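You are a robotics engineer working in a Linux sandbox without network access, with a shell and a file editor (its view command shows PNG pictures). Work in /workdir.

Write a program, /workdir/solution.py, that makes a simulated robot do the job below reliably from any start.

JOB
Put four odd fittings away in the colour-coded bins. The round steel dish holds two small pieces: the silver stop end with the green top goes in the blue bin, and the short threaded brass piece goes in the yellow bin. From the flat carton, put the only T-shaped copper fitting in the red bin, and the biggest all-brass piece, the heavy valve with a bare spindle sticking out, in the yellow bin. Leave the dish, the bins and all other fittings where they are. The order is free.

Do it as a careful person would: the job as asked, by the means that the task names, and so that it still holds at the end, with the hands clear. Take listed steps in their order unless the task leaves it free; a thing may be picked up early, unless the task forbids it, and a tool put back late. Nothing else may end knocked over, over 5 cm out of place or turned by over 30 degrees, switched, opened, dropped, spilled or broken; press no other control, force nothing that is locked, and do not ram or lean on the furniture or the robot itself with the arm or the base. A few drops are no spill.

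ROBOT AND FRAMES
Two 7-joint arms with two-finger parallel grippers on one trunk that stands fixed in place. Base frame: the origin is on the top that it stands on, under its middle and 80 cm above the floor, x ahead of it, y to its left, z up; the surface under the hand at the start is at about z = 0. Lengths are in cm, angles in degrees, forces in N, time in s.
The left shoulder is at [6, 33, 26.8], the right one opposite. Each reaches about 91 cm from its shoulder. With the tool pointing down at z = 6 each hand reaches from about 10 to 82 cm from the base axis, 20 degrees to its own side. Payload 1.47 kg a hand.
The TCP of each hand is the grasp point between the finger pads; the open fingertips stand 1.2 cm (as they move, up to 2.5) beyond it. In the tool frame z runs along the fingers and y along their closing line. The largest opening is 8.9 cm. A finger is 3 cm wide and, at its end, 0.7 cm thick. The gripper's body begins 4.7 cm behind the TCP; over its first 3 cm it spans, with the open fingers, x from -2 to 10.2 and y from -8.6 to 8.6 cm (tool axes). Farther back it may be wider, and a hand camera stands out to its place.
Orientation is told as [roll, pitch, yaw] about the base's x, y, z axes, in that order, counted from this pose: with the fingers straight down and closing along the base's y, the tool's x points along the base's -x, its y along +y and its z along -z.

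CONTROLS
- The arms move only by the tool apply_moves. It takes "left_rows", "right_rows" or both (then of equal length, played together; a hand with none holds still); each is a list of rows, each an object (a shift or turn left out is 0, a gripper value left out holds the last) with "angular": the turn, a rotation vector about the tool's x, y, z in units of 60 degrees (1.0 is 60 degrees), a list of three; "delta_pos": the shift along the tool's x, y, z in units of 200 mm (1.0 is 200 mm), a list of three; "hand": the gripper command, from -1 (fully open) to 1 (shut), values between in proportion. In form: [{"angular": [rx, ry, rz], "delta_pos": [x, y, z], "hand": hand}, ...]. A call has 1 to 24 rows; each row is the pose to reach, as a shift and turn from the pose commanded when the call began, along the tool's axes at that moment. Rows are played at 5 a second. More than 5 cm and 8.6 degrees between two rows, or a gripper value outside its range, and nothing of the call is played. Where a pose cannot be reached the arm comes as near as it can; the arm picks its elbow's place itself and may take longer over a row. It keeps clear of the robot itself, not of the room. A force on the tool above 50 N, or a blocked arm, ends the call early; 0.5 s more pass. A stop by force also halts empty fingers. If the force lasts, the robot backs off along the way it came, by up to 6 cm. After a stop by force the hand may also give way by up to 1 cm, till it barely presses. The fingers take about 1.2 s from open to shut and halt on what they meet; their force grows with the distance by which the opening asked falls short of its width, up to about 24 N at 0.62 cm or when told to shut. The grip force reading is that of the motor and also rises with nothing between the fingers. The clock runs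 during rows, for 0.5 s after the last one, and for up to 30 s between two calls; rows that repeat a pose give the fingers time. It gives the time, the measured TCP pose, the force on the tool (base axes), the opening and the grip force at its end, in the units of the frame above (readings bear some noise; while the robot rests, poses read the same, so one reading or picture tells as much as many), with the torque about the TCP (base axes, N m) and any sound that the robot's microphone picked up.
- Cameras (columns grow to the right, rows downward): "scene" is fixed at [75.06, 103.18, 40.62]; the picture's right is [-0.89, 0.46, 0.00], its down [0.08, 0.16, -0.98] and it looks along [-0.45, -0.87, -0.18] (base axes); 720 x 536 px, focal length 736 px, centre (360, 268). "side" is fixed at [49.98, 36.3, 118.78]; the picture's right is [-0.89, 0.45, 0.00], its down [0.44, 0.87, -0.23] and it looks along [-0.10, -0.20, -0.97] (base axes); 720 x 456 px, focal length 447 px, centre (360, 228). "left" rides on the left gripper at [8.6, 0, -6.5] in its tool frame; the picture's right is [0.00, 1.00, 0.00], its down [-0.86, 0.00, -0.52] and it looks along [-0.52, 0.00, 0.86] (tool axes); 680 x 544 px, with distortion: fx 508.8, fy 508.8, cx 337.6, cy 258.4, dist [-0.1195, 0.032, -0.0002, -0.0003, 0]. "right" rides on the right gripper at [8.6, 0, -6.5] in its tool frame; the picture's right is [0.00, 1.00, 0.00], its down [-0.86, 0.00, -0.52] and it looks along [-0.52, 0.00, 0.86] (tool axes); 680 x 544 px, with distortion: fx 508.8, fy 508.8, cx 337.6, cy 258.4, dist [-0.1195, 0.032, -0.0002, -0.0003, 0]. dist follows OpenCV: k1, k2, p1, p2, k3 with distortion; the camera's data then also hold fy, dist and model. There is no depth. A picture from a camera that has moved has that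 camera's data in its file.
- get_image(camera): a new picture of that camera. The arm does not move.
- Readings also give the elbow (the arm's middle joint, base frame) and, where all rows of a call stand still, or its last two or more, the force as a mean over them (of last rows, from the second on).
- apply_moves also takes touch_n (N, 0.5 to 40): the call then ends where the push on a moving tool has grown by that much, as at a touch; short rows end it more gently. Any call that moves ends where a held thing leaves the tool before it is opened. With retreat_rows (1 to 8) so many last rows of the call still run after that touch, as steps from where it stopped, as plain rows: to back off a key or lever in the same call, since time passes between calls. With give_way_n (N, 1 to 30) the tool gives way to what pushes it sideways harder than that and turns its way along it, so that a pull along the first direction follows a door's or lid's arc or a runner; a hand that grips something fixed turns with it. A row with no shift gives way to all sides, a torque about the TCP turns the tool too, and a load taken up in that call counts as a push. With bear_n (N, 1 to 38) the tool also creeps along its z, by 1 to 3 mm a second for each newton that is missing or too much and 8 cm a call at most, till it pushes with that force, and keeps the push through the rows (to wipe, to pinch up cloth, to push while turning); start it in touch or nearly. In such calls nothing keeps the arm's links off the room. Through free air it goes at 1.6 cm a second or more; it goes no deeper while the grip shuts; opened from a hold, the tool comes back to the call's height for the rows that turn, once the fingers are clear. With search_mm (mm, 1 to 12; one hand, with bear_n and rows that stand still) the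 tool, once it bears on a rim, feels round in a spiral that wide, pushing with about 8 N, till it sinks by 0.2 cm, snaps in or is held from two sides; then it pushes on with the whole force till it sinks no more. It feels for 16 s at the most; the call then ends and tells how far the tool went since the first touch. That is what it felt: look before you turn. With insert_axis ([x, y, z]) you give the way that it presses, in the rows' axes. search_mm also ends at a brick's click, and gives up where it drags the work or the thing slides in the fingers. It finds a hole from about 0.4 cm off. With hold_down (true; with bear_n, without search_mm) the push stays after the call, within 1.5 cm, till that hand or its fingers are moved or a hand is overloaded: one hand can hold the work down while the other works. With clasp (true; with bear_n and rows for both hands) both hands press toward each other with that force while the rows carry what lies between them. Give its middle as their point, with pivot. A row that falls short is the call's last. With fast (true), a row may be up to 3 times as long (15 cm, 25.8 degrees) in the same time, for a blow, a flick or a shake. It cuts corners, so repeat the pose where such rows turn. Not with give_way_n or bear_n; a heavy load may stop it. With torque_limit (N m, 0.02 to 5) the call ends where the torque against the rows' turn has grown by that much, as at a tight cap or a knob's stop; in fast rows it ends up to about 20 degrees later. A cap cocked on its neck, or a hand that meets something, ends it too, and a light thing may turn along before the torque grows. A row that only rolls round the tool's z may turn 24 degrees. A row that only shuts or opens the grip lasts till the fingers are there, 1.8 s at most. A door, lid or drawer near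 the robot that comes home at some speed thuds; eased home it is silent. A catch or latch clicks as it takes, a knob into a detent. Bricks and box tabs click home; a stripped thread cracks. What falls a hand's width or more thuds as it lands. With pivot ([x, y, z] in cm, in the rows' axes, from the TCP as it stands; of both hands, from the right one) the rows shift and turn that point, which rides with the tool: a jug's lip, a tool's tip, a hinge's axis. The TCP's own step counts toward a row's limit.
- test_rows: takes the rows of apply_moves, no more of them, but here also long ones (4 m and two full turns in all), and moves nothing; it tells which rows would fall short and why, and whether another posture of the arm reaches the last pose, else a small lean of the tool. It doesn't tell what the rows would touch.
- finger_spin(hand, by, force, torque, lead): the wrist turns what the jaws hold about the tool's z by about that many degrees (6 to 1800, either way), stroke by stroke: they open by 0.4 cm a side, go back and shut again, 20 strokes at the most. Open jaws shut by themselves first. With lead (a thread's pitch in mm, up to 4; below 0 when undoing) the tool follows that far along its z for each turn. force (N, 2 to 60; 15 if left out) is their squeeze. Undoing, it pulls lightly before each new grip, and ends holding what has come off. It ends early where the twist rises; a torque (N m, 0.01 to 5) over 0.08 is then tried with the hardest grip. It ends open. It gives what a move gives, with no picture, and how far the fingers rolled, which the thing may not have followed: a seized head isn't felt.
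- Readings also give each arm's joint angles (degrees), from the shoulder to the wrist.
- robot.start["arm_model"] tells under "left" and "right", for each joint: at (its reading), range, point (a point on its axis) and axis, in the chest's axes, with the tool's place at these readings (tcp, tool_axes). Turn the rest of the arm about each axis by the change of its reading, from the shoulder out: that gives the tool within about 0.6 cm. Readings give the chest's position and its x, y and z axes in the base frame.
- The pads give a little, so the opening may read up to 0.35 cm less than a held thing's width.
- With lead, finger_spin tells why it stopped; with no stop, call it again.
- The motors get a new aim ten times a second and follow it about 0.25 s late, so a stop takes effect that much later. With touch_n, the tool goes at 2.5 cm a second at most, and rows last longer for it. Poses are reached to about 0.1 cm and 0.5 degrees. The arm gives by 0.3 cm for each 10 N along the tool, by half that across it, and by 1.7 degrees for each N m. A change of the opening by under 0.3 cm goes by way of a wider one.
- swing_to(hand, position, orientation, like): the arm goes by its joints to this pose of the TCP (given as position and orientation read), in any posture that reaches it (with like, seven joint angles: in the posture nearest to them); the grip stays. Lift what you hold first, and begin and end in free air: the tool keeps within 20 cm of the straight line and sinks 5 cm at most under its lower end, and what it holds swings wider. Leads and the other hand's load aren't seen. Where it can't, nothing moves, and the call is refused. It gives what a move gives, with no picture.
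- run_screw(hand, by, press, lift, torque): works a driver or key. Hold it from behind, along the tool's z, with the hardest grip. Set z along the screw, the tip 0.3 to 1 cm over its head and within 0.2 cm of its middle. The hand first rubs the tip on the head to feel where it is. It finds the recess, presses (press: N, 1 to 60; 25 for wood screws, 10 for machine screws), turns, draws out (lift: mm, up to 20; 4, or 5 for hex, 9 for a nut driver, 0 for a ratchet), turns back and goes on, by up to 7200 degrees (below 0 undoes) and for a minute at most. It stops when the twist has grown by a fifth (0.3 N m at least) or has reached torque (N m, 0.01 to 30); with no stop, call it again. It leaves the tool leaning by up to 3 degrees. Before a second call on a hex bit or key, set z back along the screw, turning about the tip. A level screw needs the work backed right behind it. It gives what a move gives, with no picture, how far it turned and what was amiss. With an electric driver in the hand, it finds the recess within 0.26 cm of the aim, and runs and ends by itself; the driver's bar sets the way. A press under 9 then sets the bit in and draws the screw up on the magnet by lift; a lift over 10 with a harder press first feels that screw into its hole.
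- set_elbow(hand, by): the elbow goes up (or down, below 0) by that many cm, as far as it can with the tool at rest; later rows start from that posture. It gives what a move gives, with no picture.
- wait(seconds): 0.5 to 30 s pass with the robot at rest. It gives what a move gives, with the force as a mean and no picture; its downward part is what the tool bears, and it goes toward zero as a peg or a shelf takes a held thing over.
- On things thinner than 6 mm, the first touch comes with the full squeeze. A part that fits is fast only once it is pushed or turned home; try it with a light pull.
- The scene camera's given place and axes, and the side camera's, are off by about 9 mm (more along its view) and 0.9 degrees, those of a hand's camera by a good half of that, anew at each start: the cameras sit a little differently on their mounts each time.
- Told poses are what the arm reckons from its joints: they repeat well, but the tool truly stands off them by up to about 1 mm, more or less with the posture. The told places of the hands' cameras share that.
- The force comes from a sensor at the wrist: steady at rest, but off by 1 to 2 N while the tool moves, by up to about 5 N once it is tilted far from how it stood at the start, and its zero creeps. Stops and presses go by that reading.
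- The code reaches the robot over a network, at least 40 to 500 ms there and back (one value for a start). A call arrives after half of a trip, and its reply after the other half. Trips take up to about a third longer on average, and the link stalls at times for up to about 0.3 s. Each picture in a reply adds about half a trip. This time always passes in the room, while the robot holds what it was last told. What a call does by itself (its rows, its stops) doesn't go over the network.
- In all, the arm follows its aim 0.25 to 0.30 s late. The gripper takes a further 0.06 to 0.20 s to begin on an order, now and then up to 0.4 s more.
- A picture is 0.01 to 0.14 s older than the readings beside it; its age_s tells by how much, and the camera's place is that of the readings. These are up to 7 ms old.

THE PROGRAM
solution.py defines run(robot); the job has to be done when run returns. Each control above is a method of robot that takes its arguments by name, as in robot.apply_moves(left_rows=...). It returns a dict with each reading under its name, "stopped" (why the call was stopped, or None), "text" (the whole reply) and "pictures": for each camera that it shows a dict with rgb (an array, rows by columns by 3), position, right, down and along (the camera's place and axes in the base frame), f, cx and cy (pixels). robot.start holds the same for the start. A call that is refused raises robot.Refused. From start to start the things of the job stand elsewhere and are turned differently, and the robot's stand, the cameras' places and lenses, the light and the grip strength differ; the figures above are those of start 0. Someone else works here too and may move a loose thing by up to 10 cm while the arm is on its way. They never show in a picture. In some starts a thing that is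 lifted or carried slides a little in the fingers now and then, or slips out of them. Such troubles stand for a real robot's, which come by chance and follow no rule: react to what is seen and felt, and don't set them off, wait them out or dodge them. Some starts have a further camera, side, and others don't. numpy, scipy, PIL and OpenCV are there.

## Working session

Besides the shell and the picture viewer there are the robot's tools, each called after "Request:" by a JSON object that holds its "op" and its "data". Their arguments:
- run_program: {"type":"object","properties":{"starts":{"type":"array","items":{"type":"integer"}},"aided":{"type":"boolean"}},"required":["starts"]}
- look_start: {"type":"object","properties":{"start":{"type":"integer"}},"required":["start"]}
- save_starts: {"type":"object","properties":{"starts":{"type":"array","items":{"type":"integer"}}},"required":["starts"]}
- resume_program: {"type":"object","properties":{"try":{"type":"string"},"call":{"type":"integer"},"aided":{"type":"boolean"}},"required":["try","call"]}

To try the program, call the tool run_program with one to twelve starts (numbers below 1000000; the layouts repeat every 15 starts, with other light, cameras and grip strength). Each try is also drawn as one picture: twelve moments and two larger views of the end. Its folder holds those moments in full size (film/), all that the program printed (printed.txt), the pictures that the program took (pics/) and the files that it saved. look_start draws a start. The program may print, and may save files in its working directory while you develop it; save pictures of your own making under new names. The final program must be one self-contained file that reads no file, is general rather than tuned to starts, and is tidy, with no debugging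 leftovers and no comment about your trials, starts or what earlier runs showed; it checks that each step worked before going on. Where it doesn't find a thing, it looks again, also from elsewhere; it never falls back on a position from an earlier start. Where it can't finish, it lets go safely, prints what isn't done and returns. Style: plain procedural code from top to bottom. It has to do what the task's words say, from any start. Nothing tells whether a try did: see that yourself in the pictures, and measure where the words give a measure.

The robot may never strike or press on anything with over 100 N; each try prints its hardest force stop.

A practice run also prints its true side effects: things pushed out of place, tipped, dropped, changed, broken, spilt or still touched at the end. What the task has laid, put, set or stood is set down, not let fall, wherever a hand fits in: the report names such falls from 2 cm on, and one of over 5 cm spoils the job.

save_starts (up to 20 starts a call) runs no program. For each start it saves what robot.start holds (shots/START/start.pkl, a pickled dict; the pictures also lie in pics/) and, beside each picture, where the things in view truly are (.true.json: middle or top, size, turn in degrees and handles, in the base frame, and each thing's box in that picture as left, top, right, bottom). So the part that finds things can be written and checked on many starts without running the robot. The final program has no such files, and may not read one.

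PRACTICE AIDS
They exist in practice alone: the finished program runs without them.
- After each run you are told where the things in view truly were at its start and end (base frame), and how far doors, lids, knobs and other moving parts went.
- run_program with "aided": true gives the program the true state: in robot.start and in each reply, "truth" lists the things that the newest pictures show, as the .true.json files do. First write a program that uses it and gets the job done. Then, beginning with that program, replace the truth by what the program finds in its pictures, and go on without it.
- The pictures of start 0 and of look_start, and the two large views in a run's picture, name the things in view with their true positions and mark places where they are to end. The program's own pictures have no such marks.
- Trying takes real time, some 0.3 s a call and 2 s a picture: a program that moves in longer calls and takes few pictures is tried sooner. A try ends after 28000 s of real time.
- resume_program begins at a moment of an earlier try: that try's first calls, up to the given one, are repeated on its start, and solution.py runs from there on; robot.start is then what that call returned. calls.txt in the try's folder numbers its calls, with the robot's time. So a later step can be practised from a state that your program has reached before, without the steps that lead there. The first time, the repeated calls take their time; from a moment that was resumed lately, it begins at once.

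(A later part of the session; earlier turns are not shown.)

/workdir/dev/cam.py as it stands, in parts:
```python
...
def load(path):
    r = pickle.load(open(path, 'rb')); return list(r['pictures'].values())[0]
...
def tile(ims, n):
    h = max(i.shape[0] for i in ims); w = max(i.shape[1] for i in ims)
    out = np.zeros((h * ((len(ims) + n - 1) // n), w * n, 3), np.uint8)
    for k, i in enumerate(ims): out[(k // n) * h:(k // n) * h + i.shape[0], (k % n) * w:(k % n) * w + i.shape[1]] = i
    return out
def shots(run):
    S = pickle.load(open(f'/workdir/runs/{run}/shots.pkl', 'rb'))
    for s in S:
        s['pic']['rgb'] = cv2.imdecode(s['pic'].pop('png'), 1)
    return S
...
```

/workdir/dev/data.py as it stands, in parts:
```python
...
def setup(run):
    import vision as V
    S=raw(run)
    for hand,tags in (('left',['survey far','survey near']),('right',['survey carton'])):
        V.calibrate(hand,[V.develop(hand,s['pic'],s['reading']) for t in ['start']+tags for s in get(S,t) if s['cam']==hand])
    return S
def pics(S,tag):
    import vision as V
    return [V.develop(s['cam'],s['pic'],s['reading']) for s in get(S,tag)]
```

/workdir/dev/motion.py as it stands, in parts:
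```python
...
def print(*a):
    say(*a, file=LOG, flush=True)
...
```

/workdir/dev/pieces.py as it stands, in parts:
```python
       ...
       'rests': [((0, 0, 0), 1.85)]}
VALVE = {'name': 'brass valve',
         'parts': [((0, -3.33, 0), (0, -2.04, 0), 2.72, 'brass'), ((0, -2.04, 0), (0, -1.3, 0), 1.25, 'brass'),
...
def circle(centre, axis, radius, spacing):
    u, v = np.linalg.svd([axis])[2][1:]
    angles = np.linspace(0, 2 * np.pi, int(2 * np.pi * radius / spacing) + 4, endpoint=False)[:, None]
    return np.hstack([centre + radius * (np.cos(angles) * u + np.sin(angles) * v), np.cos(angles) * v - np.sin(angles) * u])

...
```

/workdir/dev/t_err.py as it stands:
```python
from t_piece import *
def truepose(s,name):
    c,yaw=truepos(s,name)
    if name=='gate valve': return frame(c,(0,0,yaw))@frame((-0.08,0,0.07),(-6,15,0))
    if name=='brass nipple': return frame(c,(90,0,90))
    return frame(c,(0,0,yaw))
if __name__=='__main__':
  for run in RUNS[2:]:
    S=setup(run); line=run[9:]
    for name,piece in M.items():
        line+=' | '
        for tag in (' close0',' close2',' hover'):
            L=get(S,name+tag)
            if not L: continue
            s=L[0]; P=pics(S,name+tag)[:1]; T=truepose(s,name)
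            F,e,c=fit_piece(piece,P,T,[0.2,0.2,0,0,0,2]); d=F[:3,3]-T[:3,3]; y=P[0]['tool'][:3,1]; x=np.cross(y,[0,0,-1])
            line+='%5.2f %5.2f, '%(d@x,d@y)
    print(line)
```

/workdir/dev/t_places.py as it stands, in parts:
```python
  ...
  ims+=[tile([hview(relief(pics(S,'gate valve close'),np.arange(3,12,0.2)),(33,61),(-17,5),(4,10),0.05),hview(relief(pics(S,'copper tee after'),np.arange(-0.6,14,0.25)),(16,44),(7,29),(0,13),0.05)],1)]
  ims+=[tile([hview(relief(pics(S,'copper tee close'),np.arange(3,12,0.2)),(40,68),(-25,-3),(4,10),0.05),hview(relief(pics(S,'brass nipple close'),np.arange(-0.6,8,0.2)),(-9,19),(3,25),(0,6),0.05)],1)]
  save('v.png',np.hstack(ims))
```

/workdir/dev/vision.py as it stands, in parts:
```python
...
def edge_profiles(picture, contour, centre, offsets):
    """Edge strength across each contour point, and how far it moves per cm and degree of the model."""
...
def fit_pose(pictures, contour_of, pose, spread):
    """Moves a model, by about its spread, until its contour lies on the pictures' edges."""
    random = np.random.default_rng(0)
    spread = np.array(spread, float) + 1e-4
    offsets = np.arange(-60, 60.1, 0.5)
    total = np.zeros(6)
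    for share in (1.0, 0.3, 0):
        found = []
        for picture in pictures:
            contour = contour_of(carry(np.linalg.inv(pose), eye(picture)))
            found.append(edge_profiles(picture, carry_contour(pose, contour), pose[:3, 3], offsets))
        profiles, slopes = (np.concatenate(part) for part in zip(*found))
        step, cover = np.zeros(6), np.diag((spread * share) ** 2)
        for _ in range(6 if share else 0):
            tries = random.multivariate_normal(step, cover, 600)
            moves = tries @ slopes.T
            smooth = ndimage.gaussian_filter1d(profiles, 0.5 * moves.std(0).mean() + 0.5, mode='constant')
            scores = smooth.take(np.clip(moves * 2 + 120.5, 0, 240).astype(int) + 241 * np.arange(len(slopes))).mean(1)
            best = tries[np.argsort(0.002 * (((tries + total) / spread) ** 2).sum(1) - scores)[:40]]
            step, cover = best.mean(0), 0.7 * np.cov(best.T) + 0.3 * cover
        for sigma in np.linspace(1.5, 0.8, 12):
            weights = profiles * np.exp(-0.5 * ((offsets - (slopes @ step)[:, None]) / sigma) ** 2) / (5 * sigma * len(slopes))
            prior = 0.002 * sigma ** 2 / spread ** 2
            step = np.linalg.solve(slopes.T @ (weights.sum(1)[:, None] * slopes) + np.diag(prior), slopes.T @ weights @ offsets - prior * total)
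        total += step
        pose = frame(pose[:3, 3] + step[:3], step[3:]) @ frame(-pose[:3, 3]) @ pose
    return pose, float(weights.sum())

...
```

Request:
{"op": "run_program", "data": {"starts": [18,20], "aided": true}}

```text
start 18: the program ran to its end; ended at 50 s after 20 calls; force stops 0; side effects: none; picture: runs/009_start18/film.png
truly, at the start (base frame, cm): press stop end middle [9.5, 16.8, 3.1], turned -90.0 degrees; parts bin middle [57.5, 55.8, 6.3], turned -104.0 degrees; brass nipple middle [9.5, 11.5, 2.5], turned -90.0 degrees; parts bin middle [35.0, 34.5, 6.3], turned -90.0 degrees; copper tee middle [59.6, -14.6, 6.3], turned 84.0 degrees; parts bin middle [35.0, 18.0, 6.3], turned -90.0 degrees; gate valve middle [51.1, -3.0, 6.5], turned 96.0 degrees; test clamp middle [56.0, 23.0, 22.5], slid to 0.01 (shut 0.0, open 4.3); pump plunger middle [55.5, 40.0, 15.7], slid to -0.0 (shut 0.0, open 4.0); large press adaptor middle [44.5, -4.8, 6.3], turned 4.0 degrees; green-collared reducing tee middle [37.2, -3.4, 5.7], turned 99.0 degrees; medium compression nut middle [44.7, -7.2, 6.3], turned 4.0 degrees; large compression nut middle [48.7, -4.9, 6.7], turned 96.0 degrees; union nut middle [53.7, -4.3, 7.2], turned to -2.5 degrees (shut 0.0, open 360.0); valve spindle middle [50.6, 1.2, 5.4], turned to 0.0 degrees (shut 0.0, open 1440.0); green-collared press tee middle [29.8, -9.0, 5.7], turned 94.0 degrees
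truly, at the end (base frame, cm): press stop end middle [9.5, 16.8, 3.1], turned -90.0 degrees; parts bin middle [57.5, 55.8, 6.3], turned -104.0 degrees; brass nipple middle [9.5, 11.5, 2.5], turned -90.0 degrees; parts bin middle [35.0, 34.5, 6.3], turned -90.0 degrees; copper tee middle [59.6, -14.6, 6.3], turned 84.0 degrees; parts bin middle [35.0, 18.0, 6.3], turned -90.0 degrees; gate valve middle [51.1, -3.0, 6.5], turned 96.0 degrees; press tee middle [37.5, -31.2, 5.9], turned 106.0 degrees; narrow-branch press tee middle [38.5, -25.0, 5.7], turned 80.0 degrees; press tee middle [28.5, -30.9, 5.9], turned 89.0 degrees; long press adaptor middle [34.9, -40.3, 5.7], turned 3.0 degrees; press adaptor middle [37.3, -40.4, 5.7], turned 6.0 degrees; press adaptor middle [32.5, -40.4, 5.7], turned -2.0 degrees; press adaptor middle [40.1, -40.7, 5.7], turned 7.0 degrees; small compression nut middle [35.0, -42.9, 5.9], turned 3.0 degrees; press adaptor middle [30.1, -40.8, 5.7], turned -10.0 degrees
truly, parts that move: test clamp slides from 0 (shut) to 43 (open) mm: 0.1 at the start, 0.1 to 0.1 on the way, 0.1 at the end; pump plunger slides from 0 (shut) to 40 (open) mm: -0 at the start, -0 to -0 on the way, -0 at the end; union nut turns from 0 (shut) to 360 (open) degrees: -2.5 at the start, -2.5 to -2.5 on the way, -2.5 at the end; valve spindle turns from 0 (shut) to 1440 (open) degrees: 0 at the start, 0 to 0 on the way, 0 at the end; gauge needle turns from 0 (shut) to 275 (open) degrees: -0 at the start, -0 to -0 on the way, -0 at the end; bleed tap turns from 0 (shut) to 90 (open) degrees: 0 at the start, 0 to 0 on the way, 0 at the end; side nut turns from 0 (shut) to 360 (open) degrees: -0 at the start, -0 to -0 on the way, -0 at the end
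start 0.0 [37, 43, 43] [-105, -52, 42, 105, 36, 114, 120] [15, 14, 48] 
  elbow 5.3 [37, 43, 43] [-36, -27, 12, 109, 5, 98, 156] [-1, 27, 55] 
t: 5.3
left_position: [36.73, 43.19, 42.73]
left_orientation: [0.0, 0.0, 0.1]
left_wrist_force: [-0.2, 0.0, 0.0]
left_moment: [-0.01, -0.04, 0.01]
left_gripper_width: 8.87
left_gripper_force: 0.0
left_joint angles: [-35.6, -27.0, 11.7, 108.9, 5.3, 97.6, 155.6]
left_elbow: [-0.51, 27.1, 55.2]
left ha
go 8.9 [38, 55, 40] [-24, -25, 1, 117, -20, 80, 69] [-1, 30, 56] 
  elbow 9.8 [38, 55, 40] [-24, -25, 1, 117, -20, 80, 69] [-1, 30, 56] 
go 12.4 [44, 24, 40] [-14, -12, 34, 101, -14, 97, 109] [5, 30, 56] 
  elbow 13.3 [44, 24, 40] [-14, -12, 34, 101, -14, 97, 109] [5, 30, 56] 
go 15.4 [24, 13, 40] [-10, -32, 43, 107, 8, 115, 143] [-5, 27, 54] 
  elbow 16.6 [24, 13, 40] [14, -24, 29, 107, 2, 114, 154] [-2, 32, 56] 
go 20.4 [9, 12, 20] [62, -56, 33, 160, 8, 75, 99] [-7, 51, 47] 
  elbow 21.7 [9, 12, 20] [89, -47, 10, 160, -11, 76, 119] [5, 51, 50] 
go 26.2 [50, 56, 22] [68, -15, -84, 122, -40, 57, 85] [8, 41, 55] 
  elbow 27.2 [50, 56, 22] [64, -10, -83, 122, -34, 54, 81] [9, 39, 56] 
go 35.1 [51, -4, 22] [149, -42, -99, 106, -36, 54, -24] [26, 39, 48] 
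  elbow 36.5 [51, -4, 22] [168, -19, -128, 108, -1, 46, -47] [19, 32, 53] 
go 39.5 [36, 31, 22] [137, 36, -152, 147, 36, 77, -123] [-2, 22, 53] 
  elbow 40.5 [36, 31, 22] [144, 34, -158, 147, 33, 75, -120] [-3, 24, 54] 
go 42.3 [36, 31, 38] [134, 36, -158, 121, 30, 101, -115] [-2, 22, 53] 
swing 47.7 [36, 31, 38] [-14, -34, 23, 122, -7, 92, 95] [-5, 28, 54] 
t: 47.7
left_position: [36.01, 31.0, 37.97]
left_orientation: [-0.2, 19.8, -90.2]
left_wrist_force: [-0.1, -0.3, 0.1]
left_moment: [0.02, 0.01, 0.0]
left_gripper_width: 8.87
left_gripper_force: 0.2
left_joint angles: [-14.3, -33.9, 23.0, 121.7, -7.1, 92.0, 94.6]
left_elbow: [-5.4, 28.0, 53.8]
right_
swing 50.1 [12, 5, 36] [69, -35, 18, 126, -10, 92, 103] [0, 44, 54]

start 20: the program ran to its end; ended at 60 s after 21 calls; force stops 0; side effects: none; picture: runs/009_start20/film.png
truly, at the start (base frame, cm): press stop end middle [9.5, 16.8, 3.1], turned -90.0 degrees; parts bin middle [45.5, 53.8, 6.3], turned 81.0 degrees; brass nipple middle [9.5, 11.5, 2.5], turned -90.0 degrees; parts bin middle [35.0, 34.5, 6.3], turned -90.0 degrees; copper tee middle [59.6, -14.6, 6.3], turned 84.0 degrees; parts bin middle [35.0, 18.0, 6.3], turned -90.0 degrees; gate valve middle [51.1, -3.0, 6.5], turned 96.0 degrees; test clamp middle [56.0, 23.0, 22.5], slid to 0.01 (shut 0.0, open 4.3); large compression nut middle [48.7, -4.9, 6.7], turned 96.0 degrees; union nut middle [53.7, -4.3, 7.2], turned to -2.5 degrees (shut 0.0, open 360.0); large press adaptor middle [44.5, -4.8, 6.3], turned 4.0 degrees; valve spindle middle [50.6, 1.2, 5.4], turned to 0.0 degrees (shut 0.0, open 1440.0); medium compression nut middle [44.7, -7.2, 6.3], turned 4.0 degrees; side nut middle [54.9, 0.3, 6.0], turned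 to -0.0 degrees (shut 0.0, open 360.0); green-collared reducing tee middle [37.2, -3.4, 5.7], turned 99.0 degrees; compression elbow middle [56.8, 0.2, 5.7], turned -158.0 degrees
truly, at the end (base frame, cm): press stop end middle [9.5, 16.8, 3.1], turned -90.0 degrees; parts bin middle [45.5, 53.8, 6.3], turned 81.0 degrees; brass nipple middle [9.5, 11.5, 2.5], turned -90.0 degrees; parts bin middle [35.0, 34.5, 6.3], turned -90.0 degrees; copper tee middle [59.6, -14.6, 6.3], turned 84.0 degrees; parts bin middle [35.0, 18.0, 6.3], turned -90.0 degrees; gate valve middle [51.1, -3.0, 6.5], turned 96.0 degrees; press tee middle [37.5, -31.2, 5.9], turned 106.0 degrees; narrow-branch press tee middle [38.5, -25.0, 5.7], turned 80.0 degrees; press tee middle [28.5, -30.9, 5.9], turned 89.0 degrees; long press adaptor middle [34.9, -40.3, 5.7], turned 3.0 degrees; press adaptor middle [37.3, -40.4, 5.7], turned 6.0 degrees; press adaptor middle [32.5, -40.4, 5.7], turned -2.0 degrees; press adaptor middle [40.1, -40.7, 5.7], turned 7.0 degrees; small compression nut middle [35.0, -42.9, 5.9], turned 3.0 degrees; press adaptor middle [30.1, -40.8, 5.7], turned -10.0 degrees
truly, parts that move: test clamp slides from 0 (shut) to 43 (open) mm: 0.1 at the start, 0.1 to 0.1 on the way, 0.1 at the end; union nut turns from 0 (shut) to 360 (open) degrees: -2.5 at the start, -2.5 to -2.5 on the way, -2.5 at the end; valve spindle turns from 0 (shut) to 1440 (open) degrees: 0 at the start, 0 to 0 on the way, 0 at the end; side nut turns from 0 (shut) to 360 (open) degrees: -0 at the start, -0 to -0 on the way, -0 at the end; pump plunger slides from 0 (shut) to 40 (open) mm: -0 at the start, -0 to -0 on the way, -0 at the end; gauge needle turns from 0 (shut) to 275 (open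) degrees: -0 at the start, -0 to -0 on the way, -0 at the end; bleed tap turns from 0 (shut) to 90 (open) degrees: 0 at the start, 0 to 0 on the way, 0 at the end
start 0.0 [34, 32, 39] [77, -58, -36, 121, -32, 109, -135] [4, 56, 46] 
  elbow 5.7 [34, 32, 39] [30, -40, -17, 124, -11, 95, -164] [-6, 42, 52] 
t: 5.7
left_position: [33.56, 31.98, 38.51]
left_orientation: [0.0, 0.0, 0.0]
left_wrist_force: [0.0, -0.2, 0.1]
left_moment: [0.03, 0.02, 0.01]
left_gripper_width: 8.88
left_gripper_force: 0.1
left_joint angles: [30.1, -40.1, -16.9, 123.5, -10.8, 95.3, -164.0]
left_elbow: [-6.2, 41.78, 52.5]
left h
go 15.6 [38, 55, 40] [-53, -28, 22, 118, -9, 76, 59] [2, 24, 55] 
  elbow 16.9 [38, 55, 40] [-34, -26, 9, 118, -16, 78, 66] [0, 28, 56] 
go 19.7 [44, 24, 40] [-26, -14, 44, 100, -11, 96, 106] [5, 28, 56] 
  elbow 20.8 [44, 24, 40] [-26, -14, 44, 100, -11, 96, 106] [5, 28, 56] 
go 23.2 [24, 13, 40] [-20, -37, 47, 106, 12, 116, 136] [-7, 24, 52] 
  elbow 24.8 [24, 13, 40] [21, -22, 24, 107, 0, 114, 157] [-1, 33, 56] 
go 28.8 [9, 12, 20] [66, -54, 30, 160, 5, 75, 102] [-5, 51, 48] 
  elbow 30.2 [9, 12, 20] [88, -47, 11, 160, -10, 76, 118] [4, 51, 50] 
go 34.9 [50, 56, 22] [64, -10, -83, 122, -34, 54, 81] [9, 39, 56] 
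  elbow 36.0 [50, 56, 22] [64, -10, -83, 123, -34, 54, 81] [9, 39, 56] 
go 44.4 [51, -4, 22] [150, -42, -99, 106, -36, 54, -24] [26, 39, 48] 
  elbow 46.0 [51, -4, 22] [168, -20, -128, 107, -1, 47, -47] [19, 32, 53] 
go 49.1 [36, 31, 22] [138, 35, -153, 147, 35, 76, -122] [-2, 22, 53] 
  elbow 50.3 [36, 31, 22] [148, 33, -162, 148, 31, 73, -118] [-3, 25, 54] 
go 52.5 [36, 31, 38] [136, 36, -159, 122, 30, 101, -115] [-2, 23, 54] 
swing 57.7 [36, 31, 38] [-1, -32, 14, 121, -12, 93, 101] [-5, 32, 55] 
t: 57.7
left_position: [36.03, 31.0, 38.0]
left_orientation: [0.0, 19.8, -89.8]
left_wrist_force: [-0.2, -0.5, -0.2]
left_moment: [0.08, -0.02, -0.01]
left_gripper_width: 8.88
left_gripper_force: 0.1
left_joint angles: [-1.2, -31.5, 14.4, 121.4, -12.0, 93.2, 100.8]
left_elbow: [-4.88, 31.5, 54.51]
r
swing 60.2 [12, 5, 36] [68, -35, 18, 126, -10, 92, 103] [0, 44, 54]
```

```bash
cd /workdir/dev; cat > t_dish.py <<'E'
from t_places import *
off=np.arange(-6,6.1,0.5)
acc=np.zeros((31,41))
rs=np.arange(5.5,8.55,0.1); zs=np.arange(0.8,4.85,0.1)
for run in RUNS[2:6]:
    S=setup(run); s=get(S,'brass nipple close0')[0]; c=np.array([s['truth']['brass nipple'][0][0],14.0])
    if run==RUNS[2]: print([t for t in s['all'] if 'dish' in t['name']])
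    P=pics(S,'brass nipple close')+pics(S,'survey near0')+pics(S,'press stop end hover')
    for i,r in enumerate(rs):
        for j,z in enumerate(zs):
            acc[i,j]+=np.mean([edge_profiles(p,circle((*c,z),(0,0,1),r,0.6),np.zeros(3),np.array([0.,0.]))[0].mean() for p in (P[0],P[3],P[4])])/4
pk=np.argwhere(acc==ndimage.maximum_filter(acc,3))
print(sorted([(round(acc[i,j],2),round(rs[i],1),round(zs[j],1)) for i,j in pk],reverse=True)[:6])
E
python t_dish.py
```

```text
[{'name': 'steel parts dish', 'centre': [9.5, 14.0, 2.1], 'size': [15.0, 14.6, 4.2], 'yaw': -90.0, 'tilt': 0, 'foot_top_z': [0.0, 4.2]}]
[(np.float64(0.56), np.float64(6.3), np.float64(1.3)), (np.float64(0.4), np.float64(7.4), np.float64(4.2)), (np.float64(0.39), np.float64(7.5), np.float64(4.0)), (np.float64(0.39), np.float64(7.1), np.float64(3.9)), (np.float64(0.34), np.float64(7.5), np.float64(3.6)), (np.float64(0.28), np.float64(7.0), np.float64(4.4))]
```

```bash
cd /workdir/dev; cat > see.py <<'E'
"""Puts four fittings into their colour-coded bins, finding everything with the hand cameras.

Lengths are in cm, angles in degrees. A thing's pose is a 4 x 4 matrix in the base frame.
A hand's pose is [x, y, z, yaw, tilt], where a positive tilt lifts the camera's side.
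"""
import cv2
import numpy as np
from scipy import ndimage
from scipy.spatial import cKDTree
from scipy.spatial.transform import Rotation

JOBS = [('copper tee', 'red'), ('brass valve', 'yellow'), ('threaded piece', 'yellow'), ('stop end', 'blue')]

# Lowest hue, highest hue and least saturation.
COLOURS = {'copper': (2, 27, 0.2), 'brass': (28, 68, 0.2), 'green': (115, 190, 0.25),
           'red': (-22, 12, 0.3), 'yellow': (33, 62, 0.4), 'blue': (205, 240, 0.3)}

# parts: cylinders as (end, end, radius, colour); the first one's colour is the one searched for.
# rests: the ways the piece can lie, as (turn, height over the ground).
# grips: (point, closing direction, width).
AROUND = [(np.cos(a), np.sin(a), 0) for a in np.radians(range(0, 180, 15))]
PIECES = {
    'copper tee': {
        'source': 'carton',
        'parts': [((0, -4.45, 0), (0, 4.45, 0), 1.85, 'copper'), ((0, 0, 0), (4.65, 0, 0), 1.85, 'copper')],
        'rests': [((0, 0, 0), 1.85)],
        'grips': [((3.7, 0, 0), (0, 1, 0), 3.7), ((0, -3.8, 0), (1, 0, 0), 3.7), ((0, 3.8, 0), (1, 0, 0), 3.7)]},
    'brass valve': {
        'source': 'carton',
        'parts': [((0, -3.33, 0), (0, -2.04, 0), 2.72, 'brass'), ((0, -2.04, 0), (0, -1.3, 0), 1.25, 'brass'),
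                  ((0, -1.3, 0), (0, 1.8, 0), 1.7, 'brass'), ((0, 1.8, 0), (0, 3.2, 0), 1.92, 'brass'),
                  ((0, 0, 0), (3.55, 0, 0), 1.58, 'brass'), ((3.55, 0, 0), (5.25, 0, 0), 0.8, 'brass'),
                  ((5.25, 0, 0), (6.5, 0, 0), 0.28, 'brass')],
        'rests': [((-6, 15, 0), 2.45), ((186, 15, 0), 2.45)],
        'grips': [((0, 0, 0), (0, 1, 0), 6.6)]},
    'threaded piece': {
        'source': 'dish',
        'parts': [((0, 0, -1.5), (0, 0, 1.5), 1.0, 'brass'), ((0, 0, -0.3), (0, 0, 0.3), 1.22, 'brass')],
        'rests': [((90, 0, 0), 1.1), ((0, 0, 0), 1.5)],
        'grips': [((0, 0, 0), (0, 0, 1), 3.0)] + [((0, 0, 0), way, 2.4) for way in AROUND]},
    'stop end': {
        'source': 'dish',
        'parts': [((0, 0, -1.65), (0, 0, -0.7), 1.3, 'green'), ((0, 0, -0.7), (0, 0, 1.62), 1.1, None),
                  ((0, 0, 1.5), (0, 0, 1.65), 0.7, 'brass')],
        'rests': [((0, 0, 0), 1.65), ((85, 0, 0), 1.2), ((180, 0, 0), 1.65)],
        'grips': [((0, 0, 0), (0, 0, 1), 3.3)] + [((0, 0, 0.9), way, 2.2) for way in AROUND]},
}
GROUNDS = {'carton': (4.5, 0.2), 'dish': (0.9,)}

# A bin's x runs from its low mouth to its back wall.
BINS = ('red', 'yellow', 'blue')
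BIN_RIM, BIN_LIP, BIN_FLOOR = 12.5, 6.9, 0.4
BIN_TOP_EDGES = [((-11.2, 7.35, BIN_RIM), (11.2, 7.35, BIN_RIM)), ((-11.2, -7.35, BIN_RIM), (11.2, -7.35, BIN_RIM)),
                 ((11.72, -6.9, BIN_RIM), (11.72, 6.9, BIN_RIM))]
BIN_MOUTH_EDGES = [((-11.7, 6.4, BIN_RIM), (-11.6, 6.3, BIN_LIP)), ((-11.7, -6.4, BIN_RIM), (-11.6, -6.3, BIN_LIP)),
                   ((-11.65, -6.2, BIN_LIP), (-11.65, 6.2, BIN_LIP))]
BIN_FLOOR_CORNERS = [(-11, -6.7, BIN_FLOOR), (11, -6.7, BIN_FLOOR), (11, 6.7, BIN_FLOOR), (-11, 6.7, BIN_FLOOR)]
DISH_RIM_RADIUS, DISH_RIM, DISH_FLOOR_RADIUS, DISH_FLOOR = 7.4, 4.2, 6.3, 1.35

FULL_OPENING = 8.9
OPEN_FINGER_EDGES = [((1.2, 4.45, 1.1), (-1.2, 4.45, 1.1)), ((-1.47, 4.45, 0.8), (-1.47, 4.45, -0.3)),
                     ((1.42, 4.7, 1.15), (1.42, 5.1, 1.15)), ((1.5, 5.17, 1.0), (1.5, 5.17, -0.5))]
DOWN = np.diag([-1.0, 1.0, -1.0])

state = {}


# ---------------------------------------------------------------- geometry

def unit(vectors):
    return vectors / np.maximum(np.linalg.norm(vectors, axis=-1, keepdims=True), 1e-9)


def frame(place=(0, 0, 0), turn=(0, 0, 0)):
    matrix = np.eye(4)
    matrix[:3, :3] = Rotation.from_euler('xyz', turn, degrees=True).as_matrix()
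    matrix[:3, 3] = place
    return matrix


def heading(vector):
    return np.degrees(np.arctan2(vector[1], vector[0]))


def to_base(pose, points):
    return np.asarray(points) @ pose[:3, :3].T + pose[:3, 3]


def to_local(pose, points):
    return (np.asarray(points) - pose[:3, 3]) @ pose[:3, :3]


def place_contour(pose, contour):
    return np.hstack([to_base(pose, contour[:, :3]), contour[:, 3:] @ pose[:3, :3].T])


def polyline(corners, spacing=0.5):
    corners = np.array(corners, float)
    return np.concatenate([np.linspace(a, b, int(np.linalg.norm(b - a) / spacing) + 2)
                           for a, b in zip(corners, corners[1:])])


def strokes(lines, spacing):
    """A contour along straight lines: each row is a point and its tangent."""
    rows = []
    for a, b in np.array(lines, float):
        points = polyline([a, b], spacing)
        rows.append(np.hstack([points, np.tile(unit(b - a), (len(points), 1))]))
    return np.concatenate(rows)


def circle(centre, axis, radius, spacing):
    u, v = np.linalg.svd([axis])[2][1:]
    angles = np.linspace(0, 2 * np.pi, int(2 * np.pi * radius / spacing) + 4, endpoint=False)[:, None]
    cos, sin = np.cos(angles), np.sin(angles)
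    return np.hstack([centre + radius * (cos * u + sin * v), cos * v - sin * u])


def inside(parts, points, margin=-0.01):
    result = np.zeros(points.shape[:-1], bool)
    for a, b, radius, _ in parts:
        axis, offset = np.subtract(b, a), points - a
        length = np.linalg.norm(axis)
        along = offset @ axis / length
        within_ends = np.abs(along - length / 2) < length / 2 + margin
        result |= within_ends & ((offset ** 2).sum(-1) - along ** 2 < (radius + margin) ** 2)
    return result


def in_sight(parts, points, viewer):
    depths = np.geomspace(0.05, 8, 24)[:, None, None]
    return ~inside(parts, points + depths * unit(viewer - points)).any(0)


def surface(parts, spacing):
    return np.concatenate([circle(centre, np.subtract(b, a), radius, spacing)[:, :3]
                           for a, b, radius, _ in parts for centre in polyline([a, b], spacing)])


def contour_of(name, viewer):
    """The edges that a thing shows to a viewer, both in the thing's own frame."""
    if name == 'dish':
        return np.concatenate([circle((0, 0, DISH_RIM), (0, 0, 1), DISH_RIM_RADIUS, 0.3),
                               circle((0, 0, DISH_FLOOR), (0, 0, 1), DISH_FLOOR_RADIUS, 0.3)])
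    if name in BINS:
        floor = strokes(list(zip(BIN_FLOOR_CORNERS, np.roll(BIN_FLOOR_CORNERS, 1, 0))), 0.4)
        rise = (viewer - floor[:, :3]) / viewer[2]
        at_lip, at_rim = floor[:, :3] + rise * BIN_LIP, floor[:, :3] + rise * BIN_RIM
        seen = (np.abs(at_rim[:, 1]) < 7) & (at_rim[:, 0] < 10.7) & (at_lip[:, 0] > -11)
        return np.concatenate([strokes(BIN_TOP_EDGES + BIN_MOUTH_EDGES, 0.4), floor[seen]])
    parts, rows = PIECES[name]['parts'], []
    for a, b, radius, _ in parts:
        axis = unit(np.subtract(b, a))
        rows += [circle(end, axis, radius, 0.15) for end in (a, b)]
        toward = viewer - a - (viewer - a) @ axis * axis
        lean = radius / max(np.linalg.norm(toward), radius)
        for side in (-1, 1) if lean < 0.5 else ():
            out = radius * (lean * unit(toward) + side * np.sqrt(1 - lean ** 2) * np.cross(axis, unit(toward)))
            rows.append(strokes([(a + out, b + out)], 0.1))
    rows = np.concatenate(rows)
    across = np.abs((unit(viewer - rows[:, :3]) * rows[:, 3:]).sum(1)) < 0.8
    return rows[across & in_sight(parts, rows[:, :3], viewer)]


def fingertip(width):
    """How far the fingertips stand beyond the TCP at this opening."""
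    return np.sqrt(5.5 ** 2 - (width / 2 - 0.9) ** 2) - 3.0


# ---------------------------------------------------------------- pictures

def edge_field(rgb):
    """Each pixel's edge, as its strength times the cosine and sine of twice its normal's angle."""
    lab = cv2.GaussianBlur(cv2.cvtColor(rgb, cv2.COLOR_RGB2Lab) * np.float32([1, 2, 2]), (0, 0), 0.8)
    gx, gy = cv2.Sobel(lab, -1, 1, 0) / 8, cv2.Sobel(lab, -1, 0, 1) / 8
    xx, yy, xy = (gx * gx).sum(2), (gy * gy).sum(2), (gx * gy).sum(2)
    scale = 0.5 * (xx + yy) + cv2.GaussianBlur(xx + yy, (0, 0), 2.0) + 25
    return np.dstack([xx - yy, 2 * xy]) / scale[..., None]


def colour_share(picture, colour):
    if colour not in picture:
        low, high, least = COLOURS[colour]
        hsv = cv2.cvtColor(cv2.GaussianBlur(picture['rgb'], (0, 0), 0.8) + np.float32(3), cv2.COLOR_RGB2HSV)
        off = np.abs((hsv[..., 0] - (low + high) / 2 + 180) % 360 - 180) - (high - low) / 2
        share = np.clip(0.5 - off / 6, 0, 1) * np.clip(0.5 + (hsv[..., 1] - least) / 0.15, 0, 1)
        picture[colour] = cv2.dilate(share, np.ones((5, 5))) * picture['clear']
    return picture[colour]


def project(picture, points):
    seen = to_local(picture['camera'], points) @ picture['lens'].T
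    return seen[..., :2] / np.maximum(seen[..., 2:], 1e-3)


def sample(image, pixels):
    return cv2.remap(image, np.clip(pixels, -9, 9999).astype(np.float32), None, cv2.INTER_LINEAR)


def tool_frame(hand, reading):
    tool = frame(reading[hand + '_position'], reading[hand + '_orientation'])
    tool[:3, :3] = tool[:3, :3] @ DOWN
    return tool


def undistorted(hand, reading):
    raw = reading['pictures'][hand]
    lens = np.array([[raw['f'], 0, raw['cx']], [0, raw.get('fy', raw['f']), raw['cy']], [0, 0, 1]])
    return cv2.undistort(np.ascontiguousarray(raw['rgb']), lens, np.array(raw.get('dist', np.zeros(5)))), lens


def develop(hand, reading):
    """A hand camera's picture with its edges, its camera's pose, and a mask of what the fingers leave clear."""
    rgb, lens = undistorted(hand, reading)
    tool, width = tool_frame(hand, reading), reading[hand + '_gripper_width']
    picture = {'rgb': rgb, 'lens': lens, 'camera': tool @ state['mount'][hand]}
    picture['clear'] = np.ones(rgb.shape[:2], np.float32)
    for side in (-1, 1):
        corners = [(x, side * (width / 2 + y), fingertip(width) + z)
                   for x in (-1.6, 1.6) for y, z in ((-0.1, 0.1), (0.9, 0.1), (1.5, -2.0), (1.5, -4.3), (-0.1, -4.3))]
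        cv2.fillConvexPoly(picture['clear'], cv2.convexHull(project(picture, to_base(tool, corners)).astype(np.int32)), 0)
    picture['edges'] = edge_field(rgb) * picture['clear'][..., None]
    return picture


def edge_profiles(picture, contour, centre, offsets):
    """The edge strength across each contour point in view, and its shift in pixels per cm and degree of the model."""
    pixels = project(picture, contour[:, :3])
    points = contour[:, :3]
    normals = unit(project(picture, points + 0.01 * contour[:, 3:]) - pixels) @ [[0, 1], [-1, 0]]
    shifts = [*np.eye(3), *(np.cross(np.radians(axis), points - centre) for axis in np.eye(3))]
    slopes = np.stack([100 * ((project(picture, points + 0.01 * s) - pixels) * normals).sum(1) for s in shifts], 1)
    field = sample(picture['edges'], pixels[:, None] + offsets[:, None] * normals[:, None])
    nx, ny = normals.T[..., None]
    profiles = np.maximum(field[..., 0] * (nx * nx - ny * ny) + field[..., 1] * 2 * nx * ny, 0) ** 1.5
    return profiles, slopes, sample(picture['clear'], pixels[None])[0] > 0.5


def fit_contour(pictures, contour_from, pose, spread):
    """Moves a model by about its spread (shifts, turns) till its contour lies on the edges; gives pose and score."""
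    random = np.random.default_rng(0)
    spread = np.array(spread, float) + 1e-4
    offsets = np.arange(-60, 60.1, 0.5)
    total = np.zeros(6)
    for share in (1.0, 0.4, 0):
        found = []
        for picture in pictures:
            contour = place_contour(pose, contour_from(to_local(pose, picture['camera'][:3, 3])))
            found.append(edge_profiles(picture, contour, pose[:3, 3], offsets))
        profiles, slopes, seen = (np.concatenate(part) for part in zip(*found))
        if seen.mean() < 0.3:
            return pose, 0.0
        profiles, slopes = profiles[seen], slopes[seen]
        step, cover = np.zeros(6), np.diag((spread * share) ** 2)
        for _ in range(6 if share else 0):
            tries = random.multivariate_normal(step, cover, 500)
            moves = tries @ slopes.T
            smooth = ndimage.gaussian_filter1d(profiles, 0.5 * moves.std(0).mean() + 1, mode='constant')
            index = np.clip(moves * 2 + 120.5, 0, 240).astype(int) + len(offsets) * np.arange(len(slopes))
            costs = 0.002 * (((tries + total) / spread) ** 2).sum(1) - smooth.take(index).mean(1)
            best = tries[np.argsort(costs)[:40]]
            step, cover = best.mean(0), 0.7 * np.cov(best.T) + 0.3 * cover
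        for sigma in np.linspace(1.6, 1.0, 12):
            near = profiles * np.exp(-0.5 * ((offsets - (slopes @ step)[:, None]) / sigma) ** 2)
            prior = 0.01 * len(slopes) * sigma ** 3 / spread ** 2
            step = np.linalg.solve(slopes.T @ (near.sum(1)[:, None] * slopes) + np.diag(prior),
                                   slopes.T @ near @ offsets - prior * total)
        total += step
        pose = frame(pose[:3, 3] + step[:3], step[3:]) @ frame(-pose[:3, 3]) @ pose
    return pose, near.max(1).mean() * min(1, seen.mean() / 0.8)


def calibrate(hand, readings):
    """Finds how a camera really sits on its hand, from the outline of the open fingers in its pictures."""
    start = state['robot'].start
    raw = start['pictures'][hand]
    told = frame(raw['position'])
    told[:3, :3] = np.transpose([raw['right'], raw['down'], raw['along']])
    told = np.linalg.inv(tool_frame(hand, start)) @ told
    for reading in readings:
        rgb, lens = undistorted(hand, reading)
        state['backlit'][hand] = np.maximum(state['backlit'].get(hand, 0), rgb.max(2))
    silhouette = np.dstack([2 * np.clip(state['backlit'][hand], 55, 90)] * 3)
    picture = {'lens': lens, 'camera': np.eye(4), 'edges': edge_field(silhouette), 'clear': np.ones(rgb.shape[:2])}
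    finger = strokes(OPEN_FINGER_EDGES, 0.05)
    fingers = place_contour(np.linalg.inv(told), np.concatenate([finger, finger * [1, -1, 1, 1, -1, 1]]))
    error, score = fit_contour([picture], lambda _: fingers, np.eye(4), [0.35, 0.35, 0.6, 0.3, 0.3, 0.3])
    if score > state['mount score'].get(hand, -1):
        state['mount'][hand], state['mount score'][hand] = told @ np.linalg.inv(error), score


def plane_to_pixels(picture, height):
    matrix = picture['lens'] @ np.linalg.inv(picture['camera'])[:3]
    return np.column_stack([matrix[:, 0], matrix[:, 1], matrix[:, 2] * height + matrix[:, 3]])


def relief(pictures, heights):
    """Points in space along the first picture's edges, each at the height where the other pictures agree with it."""
    details = []
    for picture in pictures:
        lab = cv2.cvtColor(picture['rgb'], cv2.COLOR_RGB2Lab).astype(np.float32)
        detail = cv2.GaussianBlur(lab, (0, 0), 0.8) - cv2.GaussianBlur(lab, (0, 0), 3)
        energy = np.sqrt(cv2.GaussianBlur((detail ** 2).sum(2), (0, 0), 3))
        details.append(detail * (picture['clear'] / (energy + 3))[..., None])
    first = pictures[0]
    rows, columns = np.multiply(np.nonzero(np.linalg.norm(first['edges'][::2, ::2], axis=2) > 0.3), 2)
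    costs = np.zeros((len(heights), len(rows)))
    for cost, height in zip(costs, heights):
        for picture, detail in zip(pictures[1:], details[1:]):
            warp = plane_to_pixels(picture, height) @ np.linalg.inv(plane_to_pixels(first, height))
            moved = cv2.warpPerspective(detail, warp, detail.shape[1::-1], flags=cv2.INTER_LINEAR | cv2.WARP_INVERSE_MAP)
            cost += cv2.blur((moved - details[0]) ** 2, (9, 9))[rows, columns].sum(1)
    best, least = costs.argmin(0), costs.min(0)
    rival = np.where(np.abs(np.arange(len(heights))[:, None] - best) > 4, costs, np.inf).min(0)
    energy = cv2.blur(details[0] ** 2, (9, 9))[rows, columns].sum(1)
    sure = (least < 0.65 * rival) & (least < 0.7 * energy) & (best < len(heights) - 1)
    rays = np.column_stack([columns, rows, np.ones(len(rows))])[sure] @ np.linalg.inv(first['lens']).T
    rays, origin = rays @ first['camera'][:3, :3].T, first['camera'][:3, 3]
    points = origin + rays * ((heights[best[sure]] - origin[2]) / rays[:, 2])[:, None]
    return points[cKDTree(points).query_ball_point(points, 0.015 * origin[2], return_length=True) >= 6]


# ---------------------------------------------------------------- recognising things

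def tint(name, viewer):
    """A thing's colours, each with the points of it that a viewer sees, in the thing's own frame."""
    if name in BINS:
        return {name: np.mgrid[-10:11.6:0.4, -7.2:7.3:0.4, BIN_RIM:BIN_RIM + 1].reshape(3, -1).T}
    parts, patches = PIECES[name]['parts'] if name in PIECES else [], {}
    for colour in dict.fromkeys(part[3] for part in parts if part[3]):
        points = surface([part for part in parts if part[3] == colour], 0.2)
        patches[colour] = points[in_sight(parts, points, viewer)]
    return {colour: points for colour, points in patches.items() if len(points)}


def fit(name, pictures, pose, spread):
    """Fits a thing near a pose; gives the pose and a score for both its edges and its colours."""
    pose, score = fit_contour(pictures, lambda viewer: contour_of(name, viewer), pose, spread)
    shares = {}
    for picture in pictures:
        for colour, points in tint(name, to_local(pose, picture['camera'][:3, 3])).items():
            pixels = project(picture, to_base(pose, points))[None]
            seen = sample(picture['clear'], pixels).sum() + 1
            shares.setdefault(colour, []).append(sample(colour_share(picture, colour), pixels).sum() / seen)
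    state['debug'] = (score, {c: round(float(max(s)), 2) for c, s in shares.items()})
    for colour, share in shares.items():
        score *= min(1, max(share) / (0.12 if colour == 'green' else 0.5))
    return pose, score


def stamp(points, values, half, cell):
    image = np.zeros((2 * half + 1, 2 * half + 1, values.shape[1]), np.float32)
    index = np.rint(points[:, :2] / cell).astype(int) + half
    np.add.at(image, (index[:, 1], index[:, 0]), values / len(points))
    return cv2.GaussianBlur(image, (0, 0), 1.0)


def sweep(picture, height, contour, patches, yaws, colour_weight):
    """Slides and turns a contour and its colour over a level plane; gives the best places as (score, x, y, yaw)."""
    size = np.linalg.norm(contour[:, :2], axis=1).max()
    cell = max(0.035 * size, 0.1)
    half = int(size / cell) + 5
    origin, ray = picture['camera'][:3, 3], picture['camera'][:3, 2]
    distance = (height - origin[2]) / ray[2]
    steps = np.arange(-0.75 * distance, 0.75 * distance, cell)
    grid = np.dstack([*np.meshgrid(steps, steps), np.zeros((len(steps),) * 2)]) + origin + distance * ray
    pixels = project(picture, grid)
    clear = cv2.erode(sample(picture['clear'], pixels), np.ones((5, 5)))
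    colour, patch = next(iter(patches.items()), (None, contour[:, :3]))
    share = sample(colour_share(picture, colour), pixels) if colour else 0 * clear
    features = np.dstack([edge_field(sample(picture['rgb'], pixels)) * clear[..., None], colour_weight * share])
    features = cv2.copyMakeBorder(features, half, half, half, half, cv2.BORDER_CONSTANT)
    best, turned = np.full(clear.shape, -1.0), np.zeros(clear.shape)
    for yaw in yaws:
        spin = frame(turn=(0, 0, yaw))
        line = place_contour(spin, contour)
        double = 2 * np.arctan2(line[:, 4], line[:, 3])
        template = np.dstack([stamp(line, -np.column_stack([np.cos(double), np.sin(double)]), half, cell),
                              stamp(to_base(spin, patch), np.ones((len(patch), 1)), half, cell)])
        score = cv2.matchTemplate(features, template, cv2.TM_CCORR)
        turned[score > best] = yaw
        best = np.maximum(best, score)
    peaks = np.argwhere(best == ndimage.maximum_filter(best, half // 2 * 2 + 1))
    return sorted(((best[r, c], *grid[r, c, :2], turned[r, c]) for r, c in peaks), reverse=True)[:4]


def recognise(name, pictures):
    """Searches a set of pictures for a bin, the dish or a piece; gives the likely poses with scores, best first."""
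    if name in BINS:
        _, x, y, yaw = sweep(pictures[0], BIN_RIM, strokes(BIN_TOP_EDGES, 0.1), tint(name, None), range(0, 360, 4), 1.0)[0]
        fits = [fit(name, pictures, frame((x, y, 0), (0, 0, yaw + flip)), [0.8, 0.6, 0, 0, 0, 2]) for flip in (0, 180)]
    elif name == 'dish':
        places = sweep(pictures[0], DISH_RIM, circle((0, 0, 0), (0, 0, 1), DISH_RIM_RADIUS, 0.1), {}, [0], 0)
        fits = [fit(name, pictures, frame((x, y, 0)), [0.4, 0.4, 0, 0, 0, 0]) for _, x, y, _ in places]
    else:
        piece, guesses = PIECES[name], []
        for turn, lift in piece['rests']:
            rest = frame(turn=turn)
            above = 1000 * rest[2, :3]
            contour = place_contour(rest, contour_of(name, above))
            patches = {colour: to_base(rest, points) for colour, points in tint(name, above).items()}
            is_round = np.ptp(np.linalg.norm(contour[:, :2], axis=1)) < 0.8 and abs(rest[2, 2]) > 0.99
            for ground in GROUNDS[piece['source']]:
                places = sweep(pictures[0], ground + lift, contour, patches, [0] if is_round else range(0, 360, 9), 0.3)
                guesses += [(score, frame((x, y, ground + lift), (0, 0, yaw)) @ rest) for score, x, y, yaw in places]
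        guesses.sort(key=lambda guess: -guess[0])
        fits = [fit(name, pictures, pose, [0.35, 0.35, 0.6, 3, 3, 4]) for _, pose in guesses[:6]]
    return sorted(fits, key=lambda found: -found[1])
E
cat > data.py <<'E'
import glob, os, pickle, numpy as np, cv2, time, types, sys
from cam import save, tile
import see
from see import *
RUNS=['007_start1','007_start8']+['008_start%d'%k for k in (15,17,19,20,21,22,24,25,26,27,29)]
NAMES={'copper tee':'copper tee','gate valve':'brass valve','brass nipple':'threaded piece','press stop end':'stop end'}
def raw(run): return pickle.load(open(f'/workdir/runs/{run}/shots.pkl', 'rb'))
def get(S, tag):
    out=[s for s in S if s['tag'].startswith(tag)]
    for s in out:
        if 'png' in s['pic']: s['pic']['rgb']=cv2.imdecode(s['pic'].pop('png'),1)
    return out
def reading(s): return dict(s['reading'],pictures={s['cam']:s['pic']})
def setup(run):
    S=raw(run); st=get(S,'start')
    start=dict(st[0]['reading'],pictures={s['cam']:s['pic'] for s in st})
    state.update({'robot':types.SimpleNamespace(start=start),'mount':{},'mount score':{},'backlit':{}})
    for hand,tags in (('left',['survey far','survey near']),('right',['survey carton'])):
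        for t in tags: calibrate(hand,[start]+[reading(s) for s in get(S,t)])
    return S
def pics(S,tag): return [develop(s['cam'],reading(s)) for s in get(S,tag)]
def truepos(s,name):
    c,yaw,_=s['truth'][name]; T=frame(c,(0,0,yaw))
    return to_base(T,{'gate valve':(-1.75,0.15,0.47),'copper tee':(-1.4,0,0)}.get(name,(0,0,0))),yaw
def draw(p,name,pose,half=7,size=300):
    c=place_contour(pose,contour_of(name,to_local(pose,p['camera'][:3,3])))
    uv=project(p,c[:,:3]); m=project(p,pose[:3,3]); s=size/2/(half*p['lens'][0,0]/np.linalg.norm(p['camera'][:3,3]-pose[:3,3]))
    A=np.array([[s,0,size/2-s*m[0]],[0,s,size/2-s*m[1]]]); im=cv2.warpAffine(p['rgb'],A,(size,size),flags=cv2.INTER_CUBIC)
    for u,v in uv@A[:,:2].T+A[:,2]: cv2.circle(im,(int(round(u)),int(round(v))),0,(0,255,255),-1)
    return im
E
cat > t_piece.py <<'E'
from data import *
cv2.setNumThreads(1)
def one(run):
    S=setup(run); out=[]
    for old,name in NAMES.items():
        line='%s %-6s'%(run[9:],old[-5:])
        for tag in ('survey carton' if PIECES[name]['source']=='carton' else 'survey near',old+' close',old+' after'):
            L=get(S,tag); P=pics(S,tag); c,yaw=truepos(L[-1],old)
            t=time.time(); F=recognise(name,P); t=time.time()-t
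            good=[f for f in F if np.linalg.norm(f[0][:3,3]-c)<1.5]; bad=[f[1] for f in F if np.linalg.norm(f[0][:3,3]-c)>=1.5]
            if good: fit(name,P,good[0][0],[0]*6)
            line+=' | '+('%.2f (%4.1f %4.1f %4.1f) %s'%(good[0][1],*(good[0][0][:3,3]-c),list(state['debug'][1].values())) if good else 'none')+' bad %.2f %ds'%(max(bad,default=0),t)
        out.append(line)
    return out
if __name__=='__main__':
    from multiprocessing import Pool
    R=Pool(2).map(one,[RUNS[k] for k in (2,4,5,8,10,12)])
    for k in range(4):
        for r in R: print(r[k])
E
OMP_NUM_THREADS=1 python t_piece.py
```

```text
15 r tee  | 0.57 ( 0.0  0.0 -0.3) [0.99] bad 0.28 8s | 0.51 (-0.0  0.1 -0.1) [0.93] bad 0.39 8s | 0.54 ( 0.0  0.0 -0.3) [0.86] bad 0.36 3s
19 r tee  | 0.60 ( 0.2 -0.0 -0.0) [0.97] bad 0.27 8s | 0.60 ( 0.1  0.0 -0.1) [0.92] bad 0.34 3s | 0.58 ( 0.0 -0.1 -0.1) [0.83] bad 0.42 5s
20 r tee  | 0.59 ( 0.0  0.1 -0.2) [1.0] bad 0.35 4s | 0.55 ( 0.0  0.1 -0.1) [0.98] bad 0.43 5s | 0.56 ( 0.1 -0.1 -0.4) [0.88] bad 0.38 2s
24 r tee  | 0.65 ( 0.3  0.1 -0.1) [1.0] bad 0.32 5s | 0.65 ( 0.2  0.1 -0.1) [0.94] bad 0.28 2s | 0.65 ( 0.2 -0.2 -0.2) [0.81] bad 0.42 2s
26 r tee  | 0.56 ( 0.4 -0.0 -0.4) [0.99] bad 0.36 4s | 0.52 ( 0.2  0.1 -0.2) [0.98] bad 0.31 4s | 0.50 ( 0.1 -0.0 -0.1) [0.8] bad 0.31 2s
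29 r tee  | 0.59 ( 0.1  0.1 -0.4) [1.0] bad 0.34 4s | 0.55 (-0.0  0.0 -0.1) [1.0] bad 0.32 4s | 0.49 ( 0.1  0.0 -0.2) [0.81] bad 0.27 2s
15 valve  | none bad 0.23 11s | 0.52 (-0.0  0.1 -0.0) [0.91] bad 0.27 7s | none bad 0.19 5s
19 valve  | none bad 0.22 10s | 0.52 (-0.1  0.3  0.0) [0.91] bad 0.23 6s | none bad 0.31 8s
20 valve  | none bad 0.25 7s | 0.52 ( 0.2  0.3  0.1) [0.84] bad 0.30 4s | none bad 0.21 4s
24 valve  | 0.46 ( 0.2  0.2  0.1) [0.88] bad 0.29 5s | 0.53 ( 0.0  0.0  0.1) [0.83] bad 0.31 3s | none bad 0.22 4s
26 valve  | none bad 0.25 4s | 0.53 ( 0.0  0.2  0.1) [0.89] bad 0.25 3s | none bad 0.19 3s
29 valve  | none bad 0.27 7s | 0.56 ( 0.2  0.4  0.1) [0.78] bad 0.30 3s | none bad 0.19 4s
15 ipple  | none bad 0.27 7s | 0.49 ( 0.0  0.0 -0.2) [0.99] bad 0.45 3s | 0.47 ( 0.1  0.0 -0.1) [1.0] bad 0.31 4s
19 ipple  | 0.26 (-0.3 -0.2 -0.4) [1.0] bad 0.26 7s | 0.51 (-0.1  0.1 -0.2) [0.98] bad 0.37 3s | 0.51 (-0.1  0.1 -0.2) [1.0] bad 0.30 3s
20 ipple  | 0.49 ( 0.2  0.1  0.1) [0.99] bad 0.22 5s | 0.50 (-0.1 -0.1 -0.2) [0.99] bad 0.42 1s | 0.49 ( 0.1  0.0 -0.1) [1.0] bad 0.33 2s
24 ipple  | none bad 0.27 4s | 0.52 ( 0.0 -0.0 -0.1) [0.98] bad 0.39 1s | 0.45 ( 0.1  0.1  0.1) [1.0] bad 0.33 3s
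26 ipple  | 0.53 (-0.0 -0.1 -0.3) [0.99] bad 0.28 4s | 0.49 (-0.0 -0.0 -0.1) [0.97] bad 0.20 1s | 0.38 ( 0.3  0.7  0.0) [1.0] bad 0.29 2s
29 ipple  | none bad 0.27 4s | 0.51 (-0.0 -0.0 -0.1) [0.99] bad 0.35 1s | 0.49 ( 0.0  0.1 -0.0) [1.0] bad 0.34 2s
15 p end  | 0.00 (-1.1 -0.8  0.7) [0.0, 0.09] bad 0.07 6s | 0.68 ( 0.0  0.0 -0.1) [0.22, 0.96] bad 0.28 2s | 0.57 ( 0.0 -0.2  0.3) [0.25, 0.96] bad 0.22 3s
19 p end  | 0.57 (-0.5 -0.3 -0.4) [0.5, 0.96] bad 0.13 6s | 0.70 ( 0.0  0.1  0.1) [0.54, 0.96] bad 0.29 2s | 0.63 (-0.1 -0.1  0.1) [0.78, 0.96] bad 0.35 3s
20 p end  | 0.58 (-0.1 -0.1 -0.3) [0.14, 0.96] bad 0.00 3s | 0.67 (-0.0 -0.0 -0.1) [0.32, 0.96] bad 0.43 1s | 0.61 ( 0.0  0.2  0.3) [0.74, 0.96] bad 0.16 2s
24 p end  | none bad 0.00 4s | 0.71 ( 0.1  0.0  0.1) [0.48, 0.96] bad 0.27 2s | 0.66 ( 0.0  0.1  0.2) [0.79, 0.96] bad 0.42 2s
26 p end  | 0.34 ( 0.1 -0.1 -0.5) [0.39] bad 0.26 3s | 0.70 ( 0.0 -0.0  0.1) [0.63, 0.96] bad 0.28 1s | 0.60 (-0.0  0.0  0.3) [0.39, 0.96] bad 0.00 2s
29 p end  | 0.61 (-0.2 -0.3 -0.7) [0.19, 0.96] bad 0.00 4s | 0.68 ( 0.0 -0.0 -0.2) [0.46, 0.96] bad 0.28 1s | 0.61 (-0.1  0.2  0.2) [0.8, 0.96] bad 0.20 3s
```

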